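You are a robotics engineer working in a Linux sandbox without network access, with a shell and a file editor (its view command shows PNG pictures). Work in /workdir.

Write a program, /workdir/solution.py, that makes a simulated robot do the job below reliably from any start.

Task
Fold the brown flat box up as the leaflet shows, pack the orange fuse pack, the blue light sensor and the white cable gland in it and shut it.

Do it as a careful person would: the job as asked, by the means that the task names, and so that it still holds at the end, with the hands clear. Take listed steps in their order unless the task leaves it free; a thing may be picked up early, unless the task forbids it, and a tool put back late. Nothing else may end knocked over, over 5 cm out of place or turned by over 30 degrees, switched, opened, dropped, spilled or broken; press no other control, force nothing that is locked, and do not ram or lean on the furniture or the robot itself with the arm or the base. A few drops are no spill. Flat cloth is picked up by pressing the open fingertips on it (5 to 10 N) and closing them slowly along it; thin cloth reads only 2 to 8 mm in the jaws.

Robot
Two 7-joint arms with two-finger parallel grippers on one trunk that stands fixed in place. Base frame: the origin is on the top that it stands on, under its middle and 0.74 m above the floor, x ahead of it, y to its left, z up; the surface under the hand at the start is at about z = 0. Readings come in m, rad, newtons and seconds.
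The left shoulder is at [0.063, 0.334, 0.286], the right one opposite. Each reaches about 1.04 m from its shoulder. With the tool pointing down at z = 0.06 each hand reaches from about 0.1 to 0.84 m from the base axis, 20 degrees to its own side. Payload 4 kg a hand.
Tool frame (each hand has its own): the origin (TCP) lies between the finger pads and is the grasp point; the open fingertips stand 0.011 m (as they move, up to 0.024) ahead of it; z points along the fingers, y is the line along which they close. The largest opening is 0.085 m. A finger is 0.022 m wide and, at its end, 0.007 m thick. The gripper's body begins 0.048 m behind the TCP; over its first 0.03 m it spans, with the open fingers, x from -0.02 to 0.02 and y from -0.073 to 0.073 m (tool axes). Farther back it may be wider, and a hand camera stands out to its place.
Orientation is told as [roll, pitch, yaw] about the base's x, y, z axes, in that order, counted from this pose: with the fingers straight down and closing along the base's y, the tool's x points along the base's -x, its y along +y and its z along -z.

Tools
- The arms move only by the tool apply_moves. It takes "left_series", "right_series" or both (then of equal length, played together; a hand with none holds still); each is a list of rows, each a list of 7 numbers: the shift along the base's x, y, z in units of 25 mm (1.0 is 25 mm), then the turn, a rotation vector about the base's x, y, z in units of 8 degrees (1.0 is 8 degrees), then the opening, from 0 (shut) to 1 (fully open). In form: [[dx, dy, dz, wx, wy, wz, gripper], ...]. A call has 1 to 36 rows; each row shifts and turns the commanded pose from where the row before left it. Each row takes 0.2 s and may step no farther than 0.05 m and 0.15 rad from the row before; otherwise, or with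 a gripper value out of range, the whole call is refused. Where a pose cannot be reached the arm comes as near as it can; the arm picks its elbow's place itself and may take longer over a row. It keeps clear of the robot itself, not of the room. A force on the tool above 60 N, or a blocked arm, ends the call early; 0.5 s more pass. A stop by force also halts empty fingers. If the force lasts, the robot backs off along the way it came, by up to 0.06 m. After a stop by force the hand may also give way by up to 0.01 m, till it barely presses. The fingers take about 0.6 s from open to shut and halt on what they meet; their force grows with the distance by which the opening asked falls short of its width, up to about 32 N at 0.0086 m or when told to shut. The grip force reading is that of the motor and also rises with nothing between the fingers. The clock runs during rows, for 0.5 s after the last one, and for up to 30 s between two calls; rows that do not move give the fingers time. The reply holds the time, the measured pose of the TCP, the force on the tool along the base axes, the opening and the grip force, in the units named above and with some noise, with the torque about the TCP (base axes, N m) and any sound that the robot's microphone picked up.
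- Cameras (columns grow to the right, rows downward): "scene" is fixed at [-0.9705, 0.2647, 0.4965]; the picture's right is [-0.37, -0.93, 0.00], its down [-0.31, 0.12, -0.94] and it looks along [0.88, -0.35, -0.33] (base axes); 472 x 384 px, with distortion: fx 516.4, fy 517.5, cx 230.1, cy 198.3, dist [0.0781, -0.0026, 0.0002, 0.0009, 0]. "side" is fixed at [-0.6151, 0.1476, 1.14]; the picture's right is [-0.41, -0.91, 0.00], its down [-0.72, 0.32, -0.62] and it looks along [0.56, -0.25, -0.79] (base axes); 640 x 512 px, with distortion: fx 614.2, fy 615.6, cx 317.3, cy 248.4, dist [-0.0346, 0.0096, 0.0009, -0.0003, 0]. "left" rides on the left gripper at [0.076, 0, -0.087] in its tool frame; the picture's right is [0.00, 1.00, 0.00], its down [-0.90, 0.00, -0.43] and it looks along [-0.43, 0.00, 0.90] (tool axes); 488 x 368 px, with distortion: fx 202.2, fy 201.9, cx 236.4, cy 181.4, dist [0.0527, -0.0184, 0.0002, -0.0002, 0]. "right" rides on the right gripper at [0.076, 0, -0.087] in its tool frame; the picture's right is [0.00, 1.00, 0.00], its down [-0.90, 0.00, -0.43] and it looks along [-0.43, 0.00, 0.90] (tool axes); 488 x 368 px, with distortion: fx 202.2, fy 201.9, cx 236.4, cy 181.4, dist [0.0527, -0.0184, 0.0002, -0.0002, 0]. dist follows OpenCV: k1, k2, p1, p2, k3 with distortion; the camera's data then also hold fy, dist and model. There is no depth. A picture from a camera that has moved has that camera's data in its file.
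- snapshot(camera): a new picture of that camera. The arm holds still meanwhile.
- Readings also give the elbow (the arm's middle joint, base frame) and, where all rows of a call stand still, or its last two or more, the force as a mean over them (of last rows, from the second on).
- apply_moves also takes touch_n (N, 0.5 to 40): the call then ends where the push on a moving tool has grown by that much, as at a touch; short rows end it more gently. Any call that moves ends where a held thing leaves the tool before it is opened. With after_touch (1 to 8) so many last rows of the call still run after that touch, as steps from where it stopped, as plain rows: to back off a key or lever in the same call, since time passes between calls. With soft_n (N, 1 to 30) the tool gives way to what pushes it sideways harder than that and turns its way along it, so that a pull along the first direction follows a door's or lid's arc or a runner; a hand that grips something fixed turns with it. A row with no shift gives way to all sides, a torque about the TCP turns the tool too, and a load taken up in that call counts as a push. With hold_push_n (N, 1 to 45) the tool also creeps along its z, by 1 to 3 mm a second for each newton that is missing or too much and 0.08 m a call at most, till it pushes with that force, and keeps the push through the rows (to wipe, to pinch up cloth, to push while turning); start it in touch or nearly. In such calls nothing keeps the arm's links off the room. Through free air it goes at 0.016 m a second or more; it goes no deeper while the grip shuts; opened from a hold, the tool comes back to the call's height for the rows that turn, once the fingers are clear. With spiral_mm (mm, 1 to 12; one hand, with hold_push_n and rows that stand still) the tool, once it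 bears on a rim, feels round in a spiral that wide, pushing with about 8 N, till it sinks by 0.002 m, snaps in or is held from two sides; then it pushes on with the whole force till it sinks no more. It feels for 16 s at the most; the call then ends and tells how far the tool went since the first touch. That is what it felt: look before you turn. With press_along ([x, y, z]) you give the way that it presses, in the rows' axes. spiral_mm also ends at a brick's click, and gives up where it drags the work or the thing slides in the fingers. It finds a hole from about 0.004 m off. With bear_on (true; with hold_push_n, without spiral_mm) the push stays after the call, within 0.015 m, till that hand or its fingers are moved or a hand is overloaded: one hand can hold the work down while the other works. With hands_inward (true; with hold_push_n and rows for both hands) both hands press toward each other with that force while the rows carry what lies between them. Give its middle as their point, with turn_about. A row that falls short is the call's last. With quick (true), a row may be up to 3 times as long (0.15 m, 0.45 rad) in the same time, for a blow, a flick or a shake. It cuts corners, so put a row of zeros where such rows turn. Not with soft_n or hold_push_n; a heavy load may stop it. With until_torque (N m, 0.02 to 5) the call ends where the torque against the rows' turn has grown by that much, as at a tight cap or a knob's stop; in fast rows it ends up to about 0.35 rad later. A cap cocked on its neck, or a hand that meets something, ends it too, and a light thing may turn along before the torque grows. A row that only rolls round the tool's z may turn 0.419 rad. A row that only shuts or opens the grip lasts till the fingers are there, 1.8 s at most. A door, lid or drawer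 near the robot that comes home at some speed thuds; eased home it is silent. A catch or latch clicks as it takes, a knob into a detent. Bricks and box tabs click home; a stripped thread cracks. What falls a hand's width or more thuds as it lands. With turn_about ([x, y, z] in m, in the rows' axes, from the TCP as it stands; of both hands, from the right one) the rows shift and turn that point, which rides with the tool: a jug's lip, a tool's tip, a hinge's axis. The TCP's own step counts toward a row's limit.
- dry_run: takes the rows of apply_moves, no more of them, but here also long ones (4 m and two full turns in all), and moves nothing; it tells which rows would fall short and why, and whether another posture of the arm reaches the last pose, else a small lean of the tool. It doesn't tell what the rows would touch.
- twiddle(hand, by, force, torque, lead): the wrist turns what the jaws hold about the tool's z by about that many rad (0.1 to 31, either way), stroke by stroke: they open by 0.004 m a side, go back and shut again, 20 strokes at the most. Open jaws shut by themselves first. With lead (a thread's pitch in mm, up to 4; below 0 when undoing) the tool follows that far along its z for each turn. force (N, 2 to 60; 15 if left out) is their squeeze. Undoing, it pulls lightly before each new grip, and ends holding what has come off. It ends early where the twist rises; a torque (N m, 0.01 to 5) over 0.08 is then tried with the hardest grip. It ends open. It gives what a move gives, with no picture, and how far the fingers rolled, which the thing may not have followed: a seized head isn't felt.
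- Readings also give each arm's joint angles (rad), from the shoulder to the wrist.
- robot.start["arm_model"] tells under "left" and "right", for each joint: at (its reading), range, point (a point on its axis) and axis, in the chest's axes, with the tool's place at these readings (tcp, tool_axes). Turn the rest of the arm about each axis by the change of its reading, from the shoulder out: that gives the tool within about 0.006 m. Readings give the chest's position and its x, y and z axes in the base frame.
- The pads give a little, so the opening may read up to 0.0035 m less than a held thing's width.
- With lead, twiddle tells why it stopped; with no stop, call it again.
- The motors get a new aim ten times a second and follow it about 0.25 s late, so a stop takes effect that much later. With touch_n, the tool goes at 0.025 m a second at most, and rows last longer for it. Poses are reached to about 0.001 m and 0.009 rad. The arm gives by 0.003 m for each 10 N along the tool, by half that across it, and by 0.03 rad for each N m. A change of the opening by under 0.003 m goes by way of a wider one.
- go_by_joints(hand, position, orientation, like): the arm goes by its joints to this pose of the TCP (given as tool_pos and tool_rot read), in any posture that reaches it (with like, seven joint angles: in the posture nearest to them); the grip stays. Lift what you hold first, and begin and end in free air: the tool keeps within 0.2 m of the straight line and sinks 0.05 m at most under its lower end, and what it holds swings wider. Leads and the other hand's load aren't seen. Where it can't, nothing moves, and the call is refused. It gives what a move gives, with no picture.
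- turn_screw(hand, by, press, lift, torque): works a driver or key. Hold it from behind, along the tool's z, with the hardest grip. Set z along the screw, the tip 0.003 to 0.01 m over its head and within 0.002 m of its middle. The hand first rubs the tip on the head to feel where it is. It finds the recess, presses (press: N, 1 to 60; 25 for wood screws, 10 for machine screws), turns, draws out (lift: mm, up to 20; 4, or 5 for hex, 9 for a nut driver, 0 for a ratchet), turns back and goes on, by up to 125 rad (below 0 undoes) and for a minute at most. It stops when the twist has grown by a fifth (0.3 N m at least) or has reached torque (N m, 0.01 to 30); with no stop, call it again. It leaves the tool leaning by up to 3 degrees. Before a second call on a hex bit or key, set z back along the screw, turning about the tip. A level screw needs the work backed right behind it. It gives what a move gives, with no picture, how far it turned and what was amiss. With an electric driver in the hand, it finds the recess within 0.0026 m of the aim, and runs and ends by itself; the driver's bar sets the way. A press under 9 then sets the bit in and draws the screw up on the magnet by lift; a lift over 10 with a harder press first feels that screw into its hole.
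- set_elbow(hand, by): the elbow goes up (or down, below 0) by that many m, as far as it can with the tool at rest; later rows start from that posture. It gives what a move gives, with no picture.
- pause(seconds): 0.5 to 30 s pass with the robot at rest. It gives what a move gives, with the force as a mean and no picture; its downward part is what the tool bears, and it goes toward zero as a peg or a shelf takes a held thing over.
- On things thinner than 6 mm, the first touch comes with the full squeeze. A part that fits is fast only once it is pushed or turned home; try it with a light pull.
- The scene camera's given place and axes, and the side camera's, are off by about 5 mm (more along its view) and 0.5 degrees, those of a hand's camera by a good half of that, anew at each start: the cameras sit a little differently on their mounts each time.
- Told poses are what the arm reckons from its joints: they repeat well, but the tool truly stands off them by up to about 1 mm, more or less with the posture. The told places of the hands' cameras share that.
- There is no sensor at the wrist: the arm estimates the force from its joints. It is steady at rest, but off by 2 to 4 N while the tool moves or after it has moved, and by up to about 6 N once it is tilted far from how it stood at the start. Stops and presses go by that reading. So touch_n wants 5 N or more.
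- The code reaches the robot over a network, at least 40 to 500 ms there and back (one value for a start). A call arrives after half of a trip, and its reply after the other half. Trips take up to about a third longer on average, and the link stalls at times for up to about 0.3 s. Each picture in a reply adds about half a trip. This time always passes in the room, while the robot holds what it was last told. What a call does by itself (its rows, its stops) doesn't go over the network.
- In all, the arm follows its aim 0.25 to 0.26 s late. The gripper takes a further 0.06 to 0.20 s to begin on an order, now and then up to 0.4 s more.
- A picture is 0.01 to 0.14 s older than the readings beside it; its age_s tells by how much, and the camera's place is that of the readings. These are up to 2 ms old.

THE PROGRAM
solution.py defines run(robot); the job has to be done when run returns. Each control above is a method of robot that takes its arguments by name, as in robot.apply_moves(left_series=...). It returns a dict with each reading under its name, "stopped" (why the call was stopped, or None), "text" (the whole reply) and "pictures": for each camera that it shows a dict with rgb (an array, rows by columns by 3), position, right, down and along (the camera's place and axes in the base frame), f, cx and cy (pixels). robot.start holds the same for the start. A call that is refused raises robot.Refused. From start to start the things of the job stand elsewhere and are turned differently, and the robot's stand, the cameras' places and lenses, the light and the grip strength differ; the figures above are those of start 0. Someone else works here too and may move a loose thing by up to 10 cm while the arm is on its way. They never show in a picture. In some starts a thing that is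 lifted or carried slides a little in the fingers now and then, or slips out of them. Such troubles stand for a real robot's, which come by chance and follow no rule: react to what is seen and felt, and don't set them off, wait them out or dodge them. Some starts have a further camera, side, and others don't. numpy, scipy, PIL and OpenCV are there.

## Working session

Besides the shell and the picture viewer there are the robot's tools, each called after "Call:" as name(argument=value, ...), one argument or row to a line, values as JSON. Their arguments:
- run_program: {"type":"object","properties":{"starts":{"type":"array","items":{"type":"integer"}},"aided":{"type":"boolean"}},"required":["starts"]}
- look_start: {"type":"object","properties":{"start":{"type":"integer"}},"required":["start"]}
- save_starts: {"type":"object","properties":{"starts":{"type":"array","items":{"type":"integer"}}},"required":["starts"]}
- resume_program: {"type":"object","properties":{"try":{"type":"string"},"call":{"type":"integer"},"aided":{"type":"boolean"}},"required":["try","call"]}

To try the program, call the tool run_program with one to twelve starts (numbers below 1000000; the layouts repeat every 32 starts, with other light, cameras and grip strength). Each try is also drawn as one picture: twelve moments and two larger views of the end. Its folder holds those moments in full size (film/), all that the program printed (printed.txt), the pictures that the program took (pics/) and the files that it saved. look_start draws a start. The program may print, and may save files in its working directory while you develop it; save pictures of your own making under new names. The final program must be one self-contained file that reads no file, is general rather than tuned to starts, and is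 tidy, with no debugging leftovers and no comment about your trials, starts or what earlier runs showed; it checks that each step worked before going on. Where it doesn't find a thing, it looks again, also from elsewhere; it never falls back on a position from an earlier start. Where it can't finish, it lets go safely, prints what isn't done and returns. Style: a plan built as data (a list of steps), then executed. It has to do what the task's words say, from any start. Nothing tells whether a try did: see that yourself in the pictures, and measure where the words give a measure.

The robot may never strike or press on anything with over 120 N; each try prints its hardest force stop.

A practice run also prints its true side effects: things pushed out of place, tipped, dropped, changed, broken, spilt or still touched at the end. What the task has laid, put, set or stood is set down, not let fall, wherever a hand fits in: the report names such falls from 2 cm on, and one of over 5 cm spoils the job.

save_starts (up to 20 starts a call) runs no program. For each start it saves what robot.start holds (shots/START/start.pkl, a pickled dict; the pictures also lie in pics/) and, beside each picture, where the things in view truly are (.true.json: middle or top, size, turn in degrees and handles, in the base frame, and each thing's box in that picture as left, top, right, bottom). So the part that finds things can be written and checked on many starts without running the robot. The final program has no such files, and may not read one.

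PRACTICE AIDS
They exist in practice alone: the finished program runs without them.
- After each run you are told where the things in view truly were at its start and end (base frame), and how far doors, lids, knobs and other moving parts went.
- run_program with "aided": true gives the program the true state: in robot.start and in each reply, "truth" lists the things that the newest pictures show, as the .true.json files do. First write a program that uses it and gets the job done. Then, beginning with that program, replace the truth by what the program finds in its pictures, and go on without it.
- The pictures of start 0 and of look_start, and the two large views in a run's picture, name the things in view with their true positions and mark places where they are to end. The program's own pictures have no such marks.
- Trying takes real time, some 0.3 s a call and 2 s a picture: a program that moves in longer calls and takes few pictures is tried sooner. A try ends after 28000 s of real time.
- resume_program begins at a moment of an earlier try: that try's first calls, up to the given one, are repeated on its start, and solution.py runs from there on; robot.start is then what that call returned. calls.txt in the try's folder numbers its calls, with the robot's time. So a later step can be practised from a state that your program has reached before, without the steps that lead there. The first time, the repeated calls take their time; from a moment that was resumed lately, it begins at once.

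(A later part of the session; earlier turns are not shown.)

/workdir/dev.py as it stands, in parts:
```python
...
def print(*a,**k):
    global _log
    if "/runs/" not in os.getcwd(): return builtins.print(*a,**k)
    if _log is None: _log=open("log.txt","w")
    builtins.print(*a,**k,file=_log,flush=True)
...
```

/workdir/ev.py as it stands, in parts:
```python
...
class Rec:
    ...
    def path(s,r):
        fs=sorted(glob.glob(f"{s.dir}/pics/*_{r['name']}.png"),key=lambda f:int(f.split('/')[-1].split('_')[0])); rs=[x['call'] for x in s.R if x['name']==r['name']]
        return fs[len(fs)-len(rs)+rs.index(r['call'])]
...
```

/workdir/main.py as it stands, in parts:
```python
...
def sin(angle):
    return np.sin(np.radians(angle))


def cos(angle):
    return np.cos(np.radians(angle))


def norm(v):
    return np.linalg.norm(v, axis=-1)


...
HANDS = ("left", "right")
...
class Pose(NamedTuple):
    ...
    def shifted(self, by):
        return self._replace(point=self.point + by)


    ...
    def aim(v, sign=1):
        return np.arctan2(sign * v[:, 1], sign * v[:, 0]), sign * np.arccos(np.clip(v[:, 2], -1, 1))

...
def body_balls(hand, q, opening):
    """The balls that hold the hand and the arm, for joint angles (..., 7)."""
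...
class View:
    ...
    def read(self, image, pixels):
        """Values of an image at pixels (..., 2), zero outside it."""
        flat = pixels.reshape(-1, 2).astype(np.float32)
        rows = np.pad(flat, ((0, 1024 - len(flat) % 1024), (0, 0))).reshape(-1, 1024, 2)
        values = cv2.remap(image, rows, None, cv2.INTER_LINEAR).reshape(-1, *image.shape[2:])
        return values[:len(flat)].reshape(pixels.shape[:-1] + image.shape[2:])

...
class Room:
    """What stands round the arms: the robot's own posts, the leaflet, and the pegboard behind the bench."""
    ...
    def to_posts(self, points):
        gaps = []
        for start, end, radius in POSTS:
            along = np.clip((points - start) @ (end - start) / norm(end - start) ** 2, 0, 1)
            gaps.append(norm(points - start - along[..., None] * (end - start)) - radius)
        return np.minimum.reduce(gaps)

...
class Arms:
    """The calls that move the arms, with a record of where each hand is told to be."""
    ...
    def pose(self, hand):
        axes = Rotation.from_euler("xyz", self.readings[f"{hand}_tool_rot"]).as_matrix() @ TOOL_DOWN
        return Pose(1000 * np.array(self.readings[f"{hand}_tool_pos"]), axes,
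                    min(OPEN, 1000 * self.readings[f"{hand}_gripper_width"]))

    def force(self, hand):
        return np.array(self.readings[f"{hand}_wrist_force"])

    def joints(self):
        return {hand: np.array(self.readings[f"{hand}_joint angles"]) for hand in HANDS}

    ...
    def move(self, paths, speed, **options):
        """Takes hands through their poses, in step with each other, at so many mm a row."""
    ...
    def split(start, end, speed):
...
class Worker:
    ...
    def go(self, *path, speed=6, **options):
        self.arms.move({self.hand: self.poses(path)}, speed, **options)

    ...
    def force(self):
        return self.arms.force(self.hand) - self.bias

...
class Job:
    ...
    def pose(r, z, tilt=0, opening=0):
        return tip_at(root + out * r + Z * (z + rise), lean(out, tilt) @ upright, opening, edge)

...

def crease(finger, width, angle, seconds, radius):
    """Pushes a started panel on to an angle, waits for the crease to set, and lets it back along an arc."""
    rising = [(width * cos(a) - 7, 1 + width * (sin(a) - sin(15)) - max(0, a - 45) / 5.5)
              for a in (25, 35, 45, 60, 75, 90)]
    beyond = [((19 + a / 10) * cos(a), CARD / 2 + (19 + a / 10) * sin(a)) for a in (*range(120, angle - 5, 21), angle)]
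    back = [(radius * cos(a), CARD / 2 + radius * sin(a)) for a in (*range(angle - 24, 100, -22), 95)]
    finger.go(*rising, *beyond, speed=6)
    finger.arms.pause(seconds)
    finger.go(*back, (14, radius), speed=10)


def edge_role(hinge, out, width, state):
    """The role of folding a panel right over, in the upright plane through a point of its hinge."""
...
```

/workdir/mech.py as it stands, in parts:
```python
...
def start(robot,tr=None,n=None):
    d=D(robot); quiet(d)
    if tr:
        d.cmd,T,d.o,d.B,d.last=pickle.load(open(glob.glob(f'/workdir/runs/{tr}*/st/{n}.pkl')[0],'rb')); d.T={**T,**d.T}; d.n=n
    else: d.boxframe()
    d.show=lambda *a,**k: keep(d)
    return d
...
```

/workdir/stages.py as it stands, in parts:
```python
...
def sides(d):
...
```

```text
start 213: the program ran to its end; ended at 988 s after 454 calls; force stops 0; side effects: none; picture: runs/079_start213/film.png
truly, at the start (base frame, m): brown flat box middle [0.184, -0.015, 0.002], turned -177.0 degrees; orange fuse pack middle [0.264, 0.251, 0.009], turned -97.0 degrees; brown flat box inside top [0.184, -0.017, 0.003], turned -177.0 degrees; blue light sensor middle [0.311, 0.338, 0.009], turned -70.0 degrees; white cable gland middle [0.159, 0.192, 0.01], turned 142.0 degrees; brown flat box left side middle [0.306, -0.008, 0.002], turned to 0.0 degrees (shut 90.0, open 0.0); brown flat box left front ear middle [0.299, 0.1, 0.002], turned to -0.0 degrees (shut 90.0, open 0.0); brown flat box left back ear middle [0.312, -0.114, 0.002], turned to 0.0 degrees (shut 90.0, open 0.0); brown flat box front wall middle [0.177, 0.092, 0.002], turned to -0.0 degrees (shut 90.0, open 0.0); brown flat box wall top middle [0.176, 0.121, 0.002], turned to -0.0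 degrees (shut 90.0, open 0.0); brown flat box inner wall middle [0.174, 0.149, 0.002], turned to -0.0 degrees (shut 90.0, open 0.0); brown flat box back wall middle [0.19, -0.122, 0.002], turned to -0.0 degrees (shut 90.0, open 0.0); brown flat box left lid wing middle [0.308, -0.22, 0.002], turned to 0.0 degrees (shut 90.0, open 0.0); brown flat box lid middle [0.196, -0.224, 0.002], turned to 0.0 degrees (shut 90.0, open 0.0); brown flat box right side middle [0.062, -0.022, 0.002], turned to 0.0 degrees (shut 90.0, open 0.0)
truly, at the end (base frame, m): brown flat box middle [0.244, 0.14, 0.002], turned -95.0 degrees; orange fuse pack middle [0.243, 0.182, 0.012], turned -95.0 degrees; brown flat box inside top [0.245, 0.14, 0.003], turned -95.0 degrees; blue light sensor middle [0.234, 0.102, 0.012], turned 85.0 degrees; white cable gland middle [0.282, 0.136, 0.013], turned 174.0 degrees; brown flat box wall top middle [0.165, 0.147, 0.053], turned to 88.5 degrees (shut 90.0, open 0.0); brown flat box front wall middle [0.162, 0.147, 0.027], turned to 89.4 degrees (shut 90.0, open 0.0); brown flat box inner wall middle [0.169, 0.146, 0.028], turned to 90.7 degrees (shut 90.0, open 0.0); brown flat box lid middle [0.251, 0.139, 0.051], turned to 93.7 degrees (shut 90.0, open 0.0); brown flat box lid flap middle [0.174, 0.146, 0.028], turned to 86.0 degrees (shut 90.0, open 0.0); brown flat box back wall middle [0.326, 0.133, 0.027], turned to 87.6 degrees (shut 90.0, open 0.0); brown flat box left front ear middle [0.171, 0.214, 0.027], turned to 89.6 degrees (shut 90.0, open 0.0); brown flat box right front ear middle [0.16, 0.08, 0.027], turned to 89.6 degrees (shut 90.0, open 0.0); brown flat box right back ear middle [0.316, 0.066, 0.027], turned to 89.5 degrees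 (shut 90.0, open 0.0); brown flat box left back ear middle [0.328, 0.201, 0.027], turned to 89.4 degrees (shut 90.0, open 0.0); brown flat box right lid wing middle [0.24, 0.051, 0.031], turned to 97.8 degrees (shut 90.0, open 0.0)
truly, parts that move: brown flat box left side turns from 90 (shut) to 0 (open) degrees: 0 at the start, 0 to 150.3 on the way, 89.6 at the end; brown flat box left front ear turns from 90 (shut) to 0 (open) degrees: -0 at the start, -34.7 to 149.1 on the way, 89.6 at the end; brown flat box left back ear turns from 90 (shut) to 0 (open) degrees: 0 at the start, -35.1 to 149.2 on the way, 89.4 at the end; brown flat box front wall turns from 90 (shut) to 0 (open) degrees: -0 at the start, -0.1 to 91.1 on the way, 89.4 at the end; brown flat box wall top turns from 90 (shut) to 0 (open) degrees: -0 at the start, -0.1 to 98.3 on the way, 88.5 at the end; brown flat box inner wall turns from 90 (shut) to 0 (open) degrees: -0 at the start, -0.1 to 109.7 on the way, 90.7 at the end; brown flat box back wall turns from 90 (shut) to 0 (open) degrees: -0 at the start, -0.5 to 90.5 on the way, 87.6 at the end; brown flat box left lid wing turns from 90 (shut) to 0 (open) degrees: 0 at the start, 0 to 165.8 on the way, 97.1 at the end
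done: fold the sides up
done: turn the left back ear in
done: turn the right back ear in
done: turn the left front ear in
done: turn the right front ear in
done: crease the front wall
done: roll the inner wall in and lock its tabs
done: see that the left back ear is still in
done: see that the right back ear is still in
done: fold the lid's left wing
done: fold the lid's right wing
done: fold the lid's flap
done: fold the back wall up
done: pack the orange fuse pack
done: pack the blue light sensor
done: pack the white cable gland
done: shut the lid

start 200: the program ran to its end; ended at 1277 s after 610 calls; force stops 0; side effects: none; picture: runs/079_start200/film.png
truly, at the start (base frame, m): brown flat box middle [0.162, -0.143, 0.002], turned -178.0 degrees; orange fuse pack middle [0.08, 0.179, 0.009], turned -92.0 degrees; brown flat box inside top [0.162, -0.145, 0.003], turned -178.0 degrees; blue light sensor middle [0.202, 0.117, 0.009], turned 72.0 degrees; white cable gland middle [0.012, 0.103, 0.01], turned 70.0 degrees; brown flat box left back ear middle [0.287, -0.246, 0.002], turned to 0.0 degrees (shut 90.0, open 0.0); brown flat box left lid wing middle [0.279, -0.352, 0.002], turned to 0.0 degrees (shut 90.0, open 0.0); brown flat box left side middle [0.284, -0.14, 0.002], turned to -0.0 degrees (shut 90.0, open 0.0); brown flat box left front ear middle [0.281, -0.032, 0.002], turned to -0.0 degrees (shut 90.0, open 0.0); brown flat box inner wall middle [0.157, 0.022, 0.002], turned to -0.0 degrees (shut 90.0, open 0.0); brown flat box back wall middle [0.165, -0.25, 0.002], turned to -0.0 degrees (shut 90.0, open 0.0); brown flat box lid middle [0.167, -0.352, 0.002], turned to 0.0 degrees (shut 90.0, open 0.0); brown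 flat box wall top middle [0.158, -0.007, 0.002], turned to -0.0 degrees (shut 90.0, open 0.0); brown flat box front wall middle [0.159, -0.036, 0.002], turned to -0.0 degrees (shut 90.0, open 0.0); brown flat box lid flap middle [0.17, -0.45, 0.002], turned to 0.0 degrees (shut 90.0, open 0.0)
truly, at the end (base frame, m): brown flat box middle [0.129, 0.142, 0.002], turned -94.0 degrees; orange fuse pack middle [0.131, 0.186, 0.012], turned -95.0 degrees; brown flat box inside top [0.131, 0.142, 0.003], turned -94.0 degrees; blue light sensor middle [0.121, 0.098, 0.012], turned -96.0 degrees; white cable gland middle [0.17, 0.138, 0.013], turned 178.0 degrees; brown flat box wall top middle [0.051, 0.149, 0.053], turned to 89.8 degrees (shut 90.0, open 0.0); brown flat box front wall middle [0.047, 0.149, 0.027], turned to 89.4 degrees (shut 90.0, open 0.0); brown flat box inner wall middle [0.055, 0.148, 0.027], turned to 89.4 degrees (shut 90.0, open 0.0); brown flat box lid flap middle [0.059, 0.148, 0.029], turned to 86.6 degrees (shut 90.0, open 0.0); brown flat box lid middle [0.136, 0.142, 0.051], turned to 93.2 degrees (shut 90.0, open 0.0); brown flat box back wall middle [0.211, 0.136, 0.027], turned to 87.7 degrees (shut 90.0, open 0.0); brown flat box right front ear middle [0.046, 0.081, 0.027], turned to 89.6 degrees (shut 90.0, open 0.0); brown flat box right back ear middle [0.202, 0.068, 0.027], turned to 89.5 degrees (shut 90.0, open 0.0); brown flat box left back ear middle [0.212, 0.204, 0.027], turned to 90.2 degrees (shut 90.0, open 0.0); brown flat box right lid wing middle [0.126, 0.053, 0.032], turned to 96.4 degrees (shut 90.0, open 0.0); brown flat box left lid wing middle [0.14, 0.232, 0.032], turned to 97.0 degrees (shut 90.0, open 0.0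)
truly, parts that move: brown flat box left back ear turns from 90 (shut) to 0 (open) degrees: 0 at the start, -69.3 to 158.5 on the way, 90.2 at the end; brown flat box left lid wing turns from 90 (shut) to 0 (open) degrees: 0 at the start, 0 to 166.1 on the way, 97 at the end; brown flat box left side turns from 90 (shut) to 0 (open) degrees: -0 at the start, -0 to 159.5 on the way, 89.2 at the end; brown flat box left front ear turns from 90 (shut) to 0 (open) degrees: -0 at the start, -69 to 149.1 on the way, 89.6 at the end; brown flat box inner wall turns from 90 (shut) to 0 (open) degrees: -0 at the start, -0 to 107.6 on the way, 89.4 at the end; brown flat box back wall turns from 90 (shut) to 0 (open) degrees: -0 at the start, -2 to 90.5 on the way, 87.7 at the end; brown flat box lid turns from 90 (shut) to 0 (open) degrees: 0 at the start, -0.8 to 93.3 on the way, 93.2 at the end; brown flat box wall top turns from 90 (shut) to 0 (open) degrees: -0 at the start, -0 to 98.2 on the way, 89.8 at the end
moving the blue light sensor: the fingers are empty
fold the sides up: stopped in row 20 (left hand): the arm was blocked; the commanded pose is now the measured one
fold the sides up: not yet as it should be
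fold the sides up: stopped in row 21 (left hand): the arm was blocked; the commanded pose is now the measured one
fold the sides up: not yet as it should be
done: fold the sides up
done: turn the left back ear in
done: turn the right back ear in
done: turn the left front ear in
done: turn the right front ear in
done: crease the front wall
done: roll the inner wall in and lock its tabs
done: see that the left back ear is still in
done: see that the right back ear is still in
done: fold the lid's left wing
done: fold the lid's right wing
done: fold the lid's flap
done: fold the back wall up
done: pack the orange fuse pack
done: pack the blue light sensor
done: pack the white cable gland
done: shut the lid
```

View /workdir/runs/079_start200/film.png

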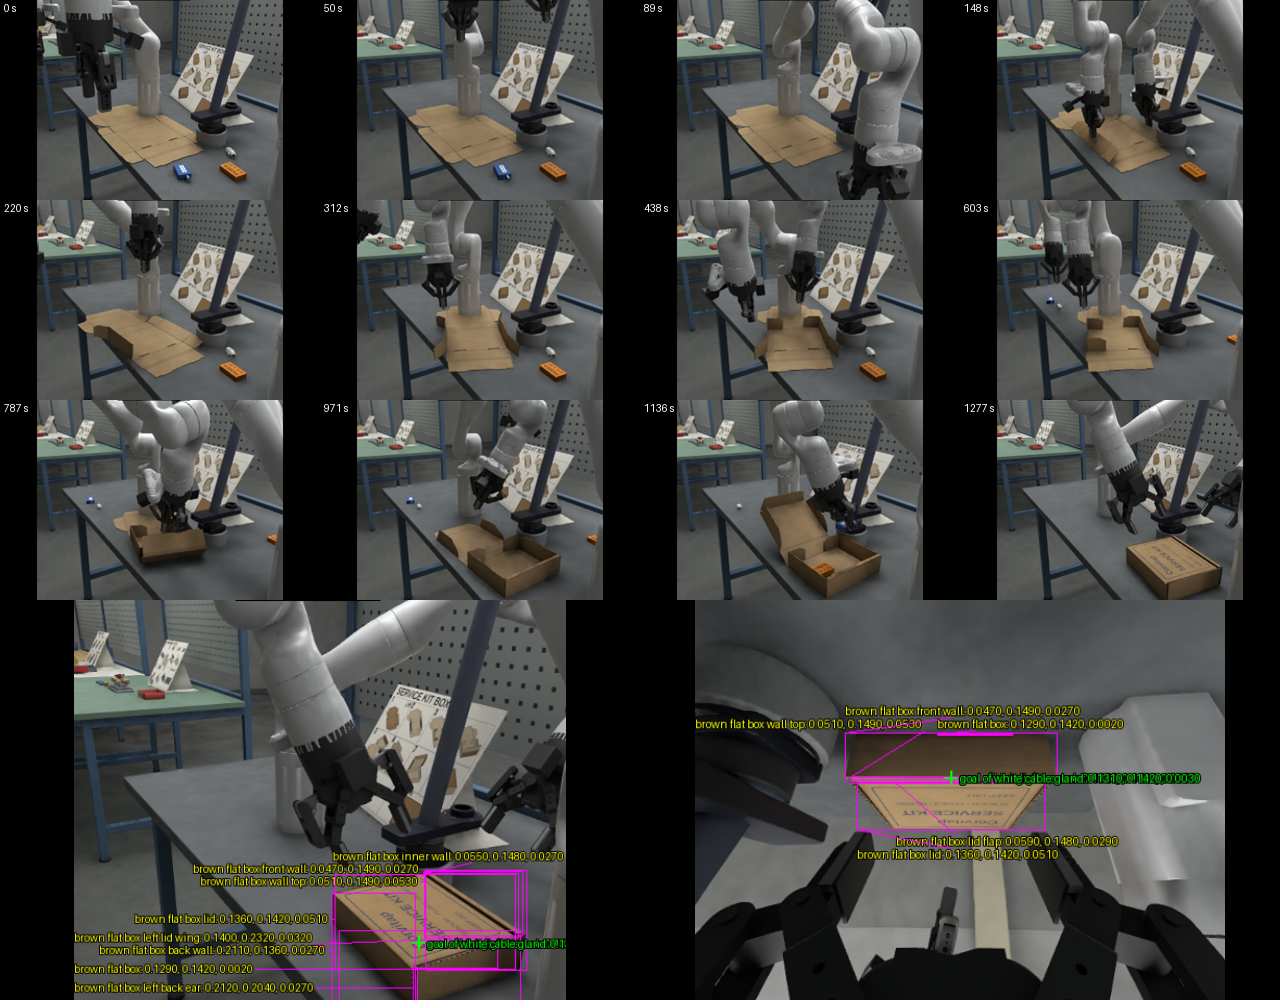

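```bash
cd /workdir
ls runs/079_start200/film runs/079_start185/film; ls runs/079_start185/pics | tail -12; sed -n 1,133p src/2_arms.py
```

```text
runs/079_start185/film:
00_0s.png
01_38s.png
02_75s.png
03_122s.png
04_178s.png
05_228s.png
06_331s.png
07_410s.png
08_571s.png
09_781s.png
10_872s.png
11_1010s.png

runs/079_start200/film:
00_0s.png
01_50s.png
02_89s.png
03_148s.png
04_220s.png
05_312s.png
06_438s.png
07_603s.png
08_787s.png
09_971s.png
10_1136s.png
11_1277s.png
519_right.json
519_right.png
527_right.json
527_right.png
532_left.json
532_left.png
533_right.json
533_right.png
549_left.json
549_left.png
550_right.json
550_right.png


# ---------------------------------------------------------------- the arms

HANDS = ("left", "right")
OTHER = {"left": "right", "right": "left"}
UPPER_ARM, FOREARM, WRIST_TO_TCP = 420.8, 314.4, 309.5
SHOULDER = {"left": np.array([60, 330, 285.8]), "right": np.array([60, -330, 285.8])}
JOINT_SIGN = {"left": np.array([-1, 1, 1, 1, 1, 1, 1]), "right": np.array([1, 1, -1, 1, -1, 1, -1])}
JOINT_LOW = np.array([-3.054, -2.199, -3.054, 0.035, -3.054, -2.042, -3.054])
JOINT_HIGH = np.array([3.054, 2.199, 3.054, 2.531, 3.054, 2.042, 3.054])
FLANGE = np.diag([-1.0, -1, 1])
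TOOL_DOWN = np.diag([-1.0, 1, -1])
OPEN = 85.0
CAMERA_AT = np.array([76.0, 0, -87])
POSTS = [(np.array(a, float), np.array(b, float), radius) for a, b, radius in [
    ((0, 0, 0), (0, 0, 40), 50), ((-85, 0, 90), (30, 0, 90), 36), ((0, 0, 100), (-190, 0, 820), 24),
    ((-190, -40, 860), (-190, 40, 860), 110), *[(top * [1, 1, 0], top, 56) for top in SHOULDER.values()]]]


class Pose(NamedTuple):
    """Where the TCP is, the tool's axes, and the opening."""
    point: np.ndarray
    axes: np.ndarray
    opening: float

    def at(self, place):
        return Pose(to_world(place, self.point[None])[0], spin(place[2]) @ self.axes, self.opening)

    def shifted(self, by):
        return self._replace(point=self.point + by)


def tip_ahead(opening):
    """How far the fingertips stand ahead of the TCP."""
    return np.sqrt(57.5 ** 2 - (37 - (OPEN - opening) / 2) ** 2) - 33


def tip_at(point, axes, opening=0.0, offset=(0, 0, 0)):
    """The pose that puts the middle of the fingertips, or a tool point that far from it, at a point."""
    return Pose(np.asarray(point, float) - axes @ (offset + Z * tip_ahead(opening)), axes, float(opening))


def tip_of(pose, offset=(0, 0, 0)):
    return pose.point + pose.axes @ (offset + Z * tip_ahead(pose.opening))


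def facing(camera):
    """Tool axes with the fingers straight down and the camera on the given side."""
    camera = unit(camera)
    return np.array([camera, np.cross(-Z, camera), -Z]).T


def lean(toward, angle):
    """The rotation that tips an upright hand's wrist toward a level direction."""
    return turn(np.cross(Z, toward), angle)


def hand_balls(opening):
    """Balls (x, y, z, radius) in the tool frame that hold the hand; the first four are the pads."""
    half, tip = opening / 2, tip_ahead(opening)
    fingers = [(half + 2, tip - 9, 10), (half + 3, tip - 26, 11), (half * 0.8 + 14, tip - 48, 16),
               (half * 0.45 + 28, -40, 17), (half * 0.2 + 44, -60, 19), (28, -66, 22)]
    balls = [(0, side * y, z, r) for y, z, r in fingers for side in (-1, 1)]
    balls += [(0, 0, -62, 20), (0, 0, -108, 42), (0, 0, -145, 43), (84, 0, -100, 25), (56, 0, -108, 18),
              (-40, 0, -102, 23), (62, -25, -165, 25), (62, 25, -165, 25), (0, 0, -195, 45), (0, 0, -250, 47)]
    return np.array(balls, float)


def links(hand, q):
    """Elbow, wrist, TCP, tool axes and the joints' axes for joint angles (..., 7)."""
    angles = q * JOINT_SIGN[hand]
    R, axes, ahead = np.eye(3), [], []
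    for i in range(7):
        R = R @ about(2 - i % 2, angles[..., i])
        axes.append(R[..., 2 - i % 2] * JOINT_SIGN[hand][i])
        ahead.append(R[..., 2])
    elbow = SHOULDER[hand] + UPPER_ARM * ahead[1]
    wrist = elbow + FOREARM * ahead[3]
    return elbow, wrist, wrist + WRIST_TO_TCP * ahead[5], R @ FLANGE, np.stack(axes, -2)


def elbow_for(hand, wrist, swing):
    """The elbow for a wrist point, swung by so many degrees from its highest place."""
    reach = np.clip(norm(wrist - SHOULDER[hand]), 110, UPPER_ARM + FOREARM - 0.01)[..., None]
    way = unit(wrist - SHOULDER[hand])
    along = (UPPER_ARM ** 2 - FOREARM ** 2 + reach ** 2) / (2 * reach)
    up = unit(Z - way * way[..., 2:])
    swing = np.asarray(swing, float)[..., None]
    out = cos(swing) * up + sin(swing) * np.cross(way, up)
    return SHOULDER[hand] + along * way + np.sqrt(np.maximum(UPPER_ARM ** 2 - along ** 2, 0)) * out


def postures(hand, points, axes, swing, flip):
    """Joint angles that reach poses, each with its swing of the elbow and its way of bending the wrist."""
    wrist = points - WRIST_TO_TCP * axes[..., 2]
    elbow = elbow_for(hand, wrist, swing)

    def aim(v, sign=1):
        return np.arctan2(sign * v[:, 1], sign * v[:, 0]), sign * np.arccos(np.clip(v[:, 2], -1, 1))

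    t1, t2 = aim(unit(elbow - SHOULDER[hand]))
    R = about(2, t1) @ about(1, t2)
    t3, t4 = aim(np.einsum("nji,nj->ni", R, unit(wrist - elbow)))
    rest = flipped(R @ about(2, t3) @ about(1, t4)) @ axes @ FLANGE
    t5, t6 = aim(rest[..., 2], flip)
    t7 = np.arctan2(flip * rest[:, 2, 1], -flip * rest[:, 2, 0])
    return np.stack([t1, t2, t3, t4, t5, t6, t7], -1) * JOINT_SIGN[hand]


def follow(hand, q, points, axes, share):
    """Joint angles after a share of the way to poses; the arm turns its joints as little as it can."""
    elbow, wrist, tcp, now, spins = links(hand, q)
    pivots = np.stack([np.broadcast_to(SHOULDER[hand], elbow.shape)] * 3 + [elbow] + [wrist] * 3, -2)
    effect = np.concatenate([np.cross(spins, tcp[..., None, :] - pivots) / 1000, spins], -1)
    miss = np.concatenate([(points - tcp) / 1000, rotvec(axes @ flipped(now))], -1)
    return q + share * (effect @ np.linalg.solve(flipped(effect) @ effect + 1e-5 * np.eye(6), miss[..., None]))[..., 0]


def arm_balls(hand, elbow, wrist):
    """Balls along the upper arm (the first four) and the forearm."""
    upper = SHOULDER[hand] + (elbow - SHOULDER[hand])[..., None, :] * np.linspace(0.4, 1, 4)[:, None]
    fore = elbow[..., None, :] + (wrist - elbow)[..., None, :] * np.linspace(0.25, 1, 4)[:, None]
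    return np.concatenate([upper, fore], -2), np.array([52, 48, 54, 60, 50, 44, 48, 54.0])


def body_balls(hand, q, opening):
    """The balls that hold the hand and the arm, for joint angles (..., 7)."""
    elbow, wrist, tcp, axes, _ = links(hand, q)
    balls = hand_balls(opening)
    centres, radii = arm_balls(hand, elbow, wrist)
    palm = tcp[..., None, :] + balls[:, :3] @ flipped(axes)
    return Balls(np.concatenate([palm, centres], -2), np.r_[balls[:, 3], radii])
```

```bash
cd /workdir && cat > res72.py <<'EOF'
import sys; sys.path.insert(0,'/workdir')
from main import *
from PIL import Image
np.set_printoptions(precision=2,suppress=True,linewidth=220)
def odd(t): return ' | '.join(l for l in t.split('\n') if not l.startswith(('left_','right_','chest','clock','stops so far')))[:420]
def run(robot):
    a=Arms(robot); a.aim={h:a.aim[h]._replace(opening=0.) for h in HANDS}
    def say(tag):
        q=a.joints(); L=body_balls('left',q['left'],0); R=body_balls('right',q['right'],0)
        G=cdist(L.centres,R.centres)-L.radii[:,None]-R.radii; i,j=np.unravel_index(G.argmin(),G.shape)
        P=Room().to_posts(L.centres)-L.radii
        print(tag,'tcp',a.pose('left').point.round(),'lag',(a.aim['left'].point-a.pose('left').point).round(),'F',a.force('left').round(),a.force('right').round(),'arms',round(G.min()),i,j,'posts',round(P.min()),P.argmin())
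    say('start'); print(a.joints())
    print('dry',odd(robot.dry_run(left_series=[[0.8,0,1.2,0,0,0,0]]+[[0.4,0,0,0,0,0,0]]*9)['text']))
    for k,step in enumerate([(20,0,30)]+[(10,0,0)]*8):
        try: a.move({'left':[a.aim['left'].shifted(np.array(step,float))]},6)
        except Trouble as t: print('TROUBLE',t); say(k); break
        say(k)
        if odd(a.readings['text']): print('   ',odd(a.readings['text']))
    print(a.joints())
    for c in robot.start['pictures'] or ('scene',):
        pass
    for c in ('scene','side'):
        try: Image.fromarray(robot.snapshot(camera=c)['pictures'][c]['rgb']).save(f'blk_{c}.png')
        except Exception as e: print(c,e)
EOF
cp res72.py solution.py
```

```text
(no output)
```

Call:
resume_program(
  try="078_start72",
  call=65,
)

```text
start 72: the program ran to its end; ended at 175 s after 7 calls; force stops 0; side effects: kit box right side is still touched; kit box left side is still touched; picture: runs/080_start72/film.png
truly, at the start (base frame, m): brown flat box middle [0.162, -0.143, 0.002], turned -178.0 degrees; orange fuse pack middle [0.08, 0.179, 0.009], turned -92.0 degrees; brown flat box inside top [0.162, -0.145, 0.003], turned -178.0 degrees; blue light sensor middle [0.202, 0.117, 0.009], turned 72.0 degrees; white cable gland middle [0.012, 0.103, 0.01], turned 70.0 degrees; brown flat box left back ear middle [0.287, -0.246, 0.002], turned to 0.0 degrees (shut 90.0, open 0.0); brown flat box left side middle [0.284, -0.14, 0.002], turned to -0.0 degrees (shut 90.0, open 0.0); brown flat box left front ear middle [0.281, -0.032, 0.002], turned to -0.0 degrees (shut 90.0, open 0.0); brown flat box left lid wing middle [0.279, -0.352, 0.002], turned to 0.0 degrees (shut 90.0, open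 0.0); brown flat box inner wall middle [0.157, 0.022, 0.002], turned to -0.0 degrees (shut 90.0, open 0.0); brown flat box wall top middle [0.158, -0.007, 0.002], turned to -0.0 degrees (shut 90.0, open 0.0); brown flat box front wall middle [0.159, -0.036, 0.002], turned to -0.0 degrees (shut 90.0, open 0.0); brown flat box back wall middle [0.165, -0.25, 0.002], turned to -0.0 degrees (shut 90.0, open 0.0); brown flat box lid middle [0.167, -0.352, 0.002], turned to 0.0 degrees (shut 90.0, open 0.0)
truly, at the end (base frame, m): brown flat box middle [0.168, -0.109, 0.007], turned -177.0 degrees; orange fuse pack middle [0.08, 0.179, 0.009], turned -92.0 degrees; brown flat box inside top [0.168, -0.11, 0.009], turned -177.0 degrees; blue light sensor middle [0.228, 0.31, 0.009], turned 72.0 degrees; white cable gland middle [0.012, 0.103, 0.01], turned 70.0 degrees; brown flat box left side middle [0.262, -0.102, 0.032], turned to 97.1 degrees (shut 90.0, open 0.0); brown flat box right side middle [0.049, -0.115, 0.02], turned to 28.4 degrees (shut 90.0, open 0.0); brown flat box left back ear middle [0.279, -0.205, 0.038], turned to -24.1 degrees (shut 90.0, open 0.0); brown flat box left front ear middle [0.267, 0.003, 0.028], turned to -23.8 degrees (shut 90.0, open 0.0); brown flat box right back ear middle [0.056, -0.221, 0.025], turned to 0.1 degrees (shut 90.0, open 0.0); brown flat box right front ear middle [0.044, -0.008, 0.015], turned to 1.3 degrees (shut 90.0, open 0.0); brown flat box back wall middle [0.174, -0.216, 0.011], turned to -2.0 degrees (shut 90.0, open 0.0); brown flat box front wall middle [0.162, -0.002, 0.003], turned to 2.3 degrees (shut 90.0, open 0.0); brown flat box wall top middle [0.16, 0.027, 0.003], turned to 0.2 degrees (shut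 90.0, open 0.0); brown flat box inner wall middle [0.159, 0.056, 0.002], turned to 0.1 degrees (shut 90.0, open 0.0); brown flat box left lid wing middle [0.292, -0.314, 0.011], turned to 0.0 degrees (shut 90.0, open 0.0)
truly, parts that move: brown flat box left back ear turns from 90 (shut) to 0 (open) degrees: 0 at the start, -51.8 to 0.1 on the way, -24.1 at the end; brown flat box left side turns from 90 (shut) to 0 (open) degrees: -0 at the start, -0 to 155.1 on the way, 97.1 at the end; brown flat box left front ear turns from 90 (shut) to 0 (open) degrees: -0 at the start, -51.5 to -0 on the way, -23.8 at the end; brown flat box left lid wing turns from 90 (shut) to 0 (open) degrees: 0 at the start, 0 to 0 on the way, 0 at the end; brown flat box inner wall turns from 90 (shut) to 0 (open) degrees: -0 at the start, -0 to 0.1 on the way, 0.1 at the end; brown flat box wall top turns from 90 (shut) to 0 (open) degrees: -0 at the start, -0 to 0.2 on the way, 0.2 at the end; brown flat box front wall turns from 90 (shut) to 0 (open) degrees: -0 at the start, -0 to 3.4 on the way, 2.3 at the end; brown flat box back wall turns from 90 (shut) to 0 (open) degrees: -0 at the start, -2 to 0.1 on the way, -2 at the end
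start tcp [   6. -121.   27.] lag [0. 0. 0.] F [-8.  1.  2.] [ 8.  0. -1.] arms 90 29 22 posts 36 9
{'left': array([ 1.65,  0.84, -0.02,  1.59, -0.02,  0.92,  1.46]), 'right': array([ 0.44,  0.64, -0.5 ,  2.32,  0.91,  0.38, -1.7 ])}
dry every row is in reach
0 tcp [  15. -120.   52.] lag [10. -1.  5.] F [-24.  -2. -11.] [11.  1.  5.] arms 70 29 22 posts 39 9
    left joints allow a turn about the tool's z of: [2.443, -1.396]
1 tcp [  18. -120.   53.] lag [17. -0.  5.] F [-32.  -3.  -9.] [15.  4.  3.] arms 64 29 22 posts 40 9
    left joints allow a turn about the tool's z of: [2.443, -1.571]
2 tcp [  20. -121.   53.] lag [26. -0.  4.] F [-34.  -4.  -9.] [16.  4.  2.] arms 58 29 22 posts 41 9
    left joints allow a turn about the tool's z of: [2.443, -1.571]
TROUBLE stopped in row 2 (left hand): the arm was blocked; the commanded pose is now the measured one
3 tcp [  18. -121.   53.] lag [0. 0. 0.] F [-4. -0. -2.] [ 3. -1. -1.] arms 52 29 22 posts 41 9
{'left': array([ 1.57,  0.79, -0.04,  1.59, -0.1 ,  0.96,  1.57]), 'right': array([ 0.44,  0.63, -0.5 ,  2.31,  0.91,  0.38, -1.71])}
```

```bash
cd /workdir && cp main_079.py solution.py; for r in runs/078_start* runs/066_start*; do [ -f $r/log.txt ] || continue; echo "$r"; ./seg $(basename $r) 0 400 200 | grep -A7 -m1 " pause " | sed -n '3,4p;7,8p' | sed 's/ w0//g; s/^ #[0-9]* t[0-9]*//; s/\(l\|r\)\[[^]]*\] F/\1/g; s/ [lr][fb]e=[-0-9]*//g' | tr '\n' ';' | cut -c1-260; echo; done
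```

```text
runs/078_start171
 l[ 5 -0 0] r[-7 -0 -1] rs=32 X=309 Y=-444; r[-16 -1 24] ls=141 rs=35; r[-7 -1 -1] ls=96 rs=32 X=308 Y=-444; l[10 3 10] (rF[-9 -0 -0]) rs=140 Y=-446;

runs/078_start174
 l[6 1 0] r[-10 -1 0] X=332 Y=-388; r[-17 -1 25] ls=142 rs=27; r[-8 -1 -1] ls=97 X=332 Y=-388; l[13 3 14] (rF[-11 -0 0]) rs=140 Y=-391 yaw=41;

runs/078_start181
 l[ 8 -1 3] r[-7 1 4] ls=25 X=268; r[-12 6 28] ls=142; (lF[ 8 -1 2]) r[-8 0 1] ls=95 rs=19 X=267; l[16 -6 25] (rF[-9 1 0]) rs=142 Y=-119;

runs/078_start182
 l[8 1 0] r[-9 2 1] ls=22 X=212 Y=-141; r[-18 5 28] ls=142 X=214; r[-10 0 -0] ls=95 X=212; l[16 -5 24] (rF[-8 1 -1]) rs=142;

runs/078_start43
 l[ 5 -2 2] r[-7 0 -0] rs=29 X=307; r[-17 0 26] ls=141 rs=32 X=309 Y=-439; r[-6 0 1] ls=96 X=307 Y=-440; l[10 1 13] (rF[-9 -1 -1]) rs=140 Y=-442;

runs/078_start63
 l[11 0 1] r[-8 -0 4] ls=24 X=273 Y=-142; (lF[ 8 1 -0]) r[-16 4 25] ls=142 X=275; (lF[10 3 1]) r[-12 -0 2] ls=95 X=272; l[19 -4 24] (rF[-10 1 -1]) rs=142 Y=-144;

runs/078_start69
 r[-0 0 0] ls=46 rs=15 X=84 yaw=-6; l[-0 -2 -2]; fit True n68 sh0.67 d1.1 moved [16.9 1.3 2.8] err [ 3.4 -1.4 -0.5]; bring ease 1.00 box [203 -79 -6] [('l', 67, 0.01, 'z', [0.0, 0.0, -1.0], 'x', [-0.9, -0.5, 0.0])];

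runs/078_start72
 l[ 8 -0 1] r[-8 1 1] ls=23 X=162; r[-17 5 33] ls=143; r[-8 0 -1] ls=95 rs=16 X=161; l[2 0 1] !! stopped in row 20 (left hand): the arm was blocked; the commanded pose is now the measured one bw=-2 ls=98 rs=27 X=172 Y=-113;

runs/066_start2
 l[ 7 -0 3] r[-11 -0 2] X=304 Y=-367; r[-22 -1 31] ls=142 rs=23; r[-10 -2 1] ls=97 X=304 Y=-367; l[13 3 17] (rF[-10 -3 1]) rs=140 Y=-369;

runs/066_start21
 l[ 7 -1 2] r[-8 -1 2] ls=24; r[-14 3 26] ls=142; r[-9 -1 -0] ls=95 X=275; l[17 -7 25] (rF[-9 0 0]) rs=142 Y=-110 yaw=-180;

runs/066_start32
 l[11 -1 3] r[-12 -0 2]; r[-22 -0 28] ls=143 Y=-253; r[-11 0 -2] ls=97 X=296 Y=-252; l[22 5 25] (rF[-12 -1 -2]) rs=142;

runs/066_start35
 l[8 0 2] r[-12 1 3] rs=13; r[-22 2 34] ls=143; r[-11 -1 -0] ls=95 X=322 Y=-276; l[17 7 22] (rF[-12 0 1]) rs=142;

runs/066_start38
 l[10 1 4] r[-12 -1 0] ls=20 X=283 Y=-371; r[-21 0 30] ls=143; r[-13 -0 -0] ls=97 X=283 Y=-370; l[16 5 19] (rF[-12 -1 0]) rs=141 Y=-372;

runs/066_start39
 l[10 -1 3] r[-14 1 0] rs=14 Y=-376; r[-21 -1 27] ls=146 X=246 Y=-379; (lF[ 9 -1 4]) r[-14 -1 -2] ls=97 X=246 Y=-377; l[15 6 20] (rF[-13 -0 -2]) rs=142;

runs/066_start41
 l[5 3 2] r[-5 -1 -1]; r[-17 1 26] ls=142 rs=29 X=318; r[-6 -1 1] ls=95 X=317 Y=-458; l[13 6 12] (rF[-10 -1 0]) rs=140 Y=-461;

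runs/066_start42
 l[10 1 5] r[-10 1 -0] ls=20 rs=14; (lF[ 8 -0 2]) r[-20 -1 29] ls=143; (lF[9 0 6]) r[-8 1 -2] ls=96 X=284 Y=-380; l[18 5 20] (rF[-11 1 -3]) ls=99 rs=142;

runs/066_start43
 l[4 0 4] r[-6 0 -0] rs=31 X=308 Y=-439; r[-17 2 27] ls=141 rs=35; r[-6 2 -1] ls=95 X=309 Y=-439; l[10 3 14] (rF[-9 1 -1]) rs=140 Y=-441;

runs/066_start44
 l[ 4 -0 1] r[-7 0 2] rs=29 X=308 Y=-369; r[-14 -1 31] ls=142 rs=31 X=310; r[-7 -1 -1] ls=97 rs=28 X=307 Y=-369; l[10 3 13] rs=140 Y=-372 yaw=23;

runs/066_start46
 l[9 2 3] r[-7 1 2] X=330 Y=-389; (lF[ 9 1 -0]) r[-16 1 28] ls=142 rs=28; (lF[8 2 2]) r[-6 1 1] ls=97 X=329 Y=-390; l[14 8 16] (rF[-8 2 2]) rs=140 Y=-392;

runs/066_start63
 l[10 1 0] r[-9 2 2] ls=24 X=271; r[-16 5 28] ls=142 X=273 Y=-138; (lF[10 0 0]) r[-9 1 1] ls=95 X=270; l[18 -6 25] (rF[-9 2 0]) rs=142 yaw=173;
```

```bash
cd /workdir && python3 - <<'EOF'
p='src/7_steps.py'; s=open(p).read()
old=s[s.index('def crease('):s.index('    beyond = [')]
new='''def crease(finger, width, angle, seconds, radius):
    """Pushes a started panel on to an angle, waits for the crease to set, and lets it back along an arc.

    The finger first bears in firmly, or it would lift the whole box instead of the panel.
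    """
    depth = 0
    while depth < 9 and norm(finger.force()) < 11:
        depth += 3
        finger.go((width - depth - 7, 1))
    rising = [((width - depth) * cos(a) - 7, 1 + width * (sin(a) - sin(15)) - max(0, a - 45) / 5.5)
              for a in (25, 35, 45, 60, 75, 90)]
'''
s=s.replace(old,new); open(p,'w').write(s)
EOF
./build; awk 'length>120' main.py; printf "import sys; sys.path.insert(0,'/workdir')\nfrom devjob import go\ndef run(robot): go(robot,steps=1)\n" > solution.py
```

```text
(no output)
```

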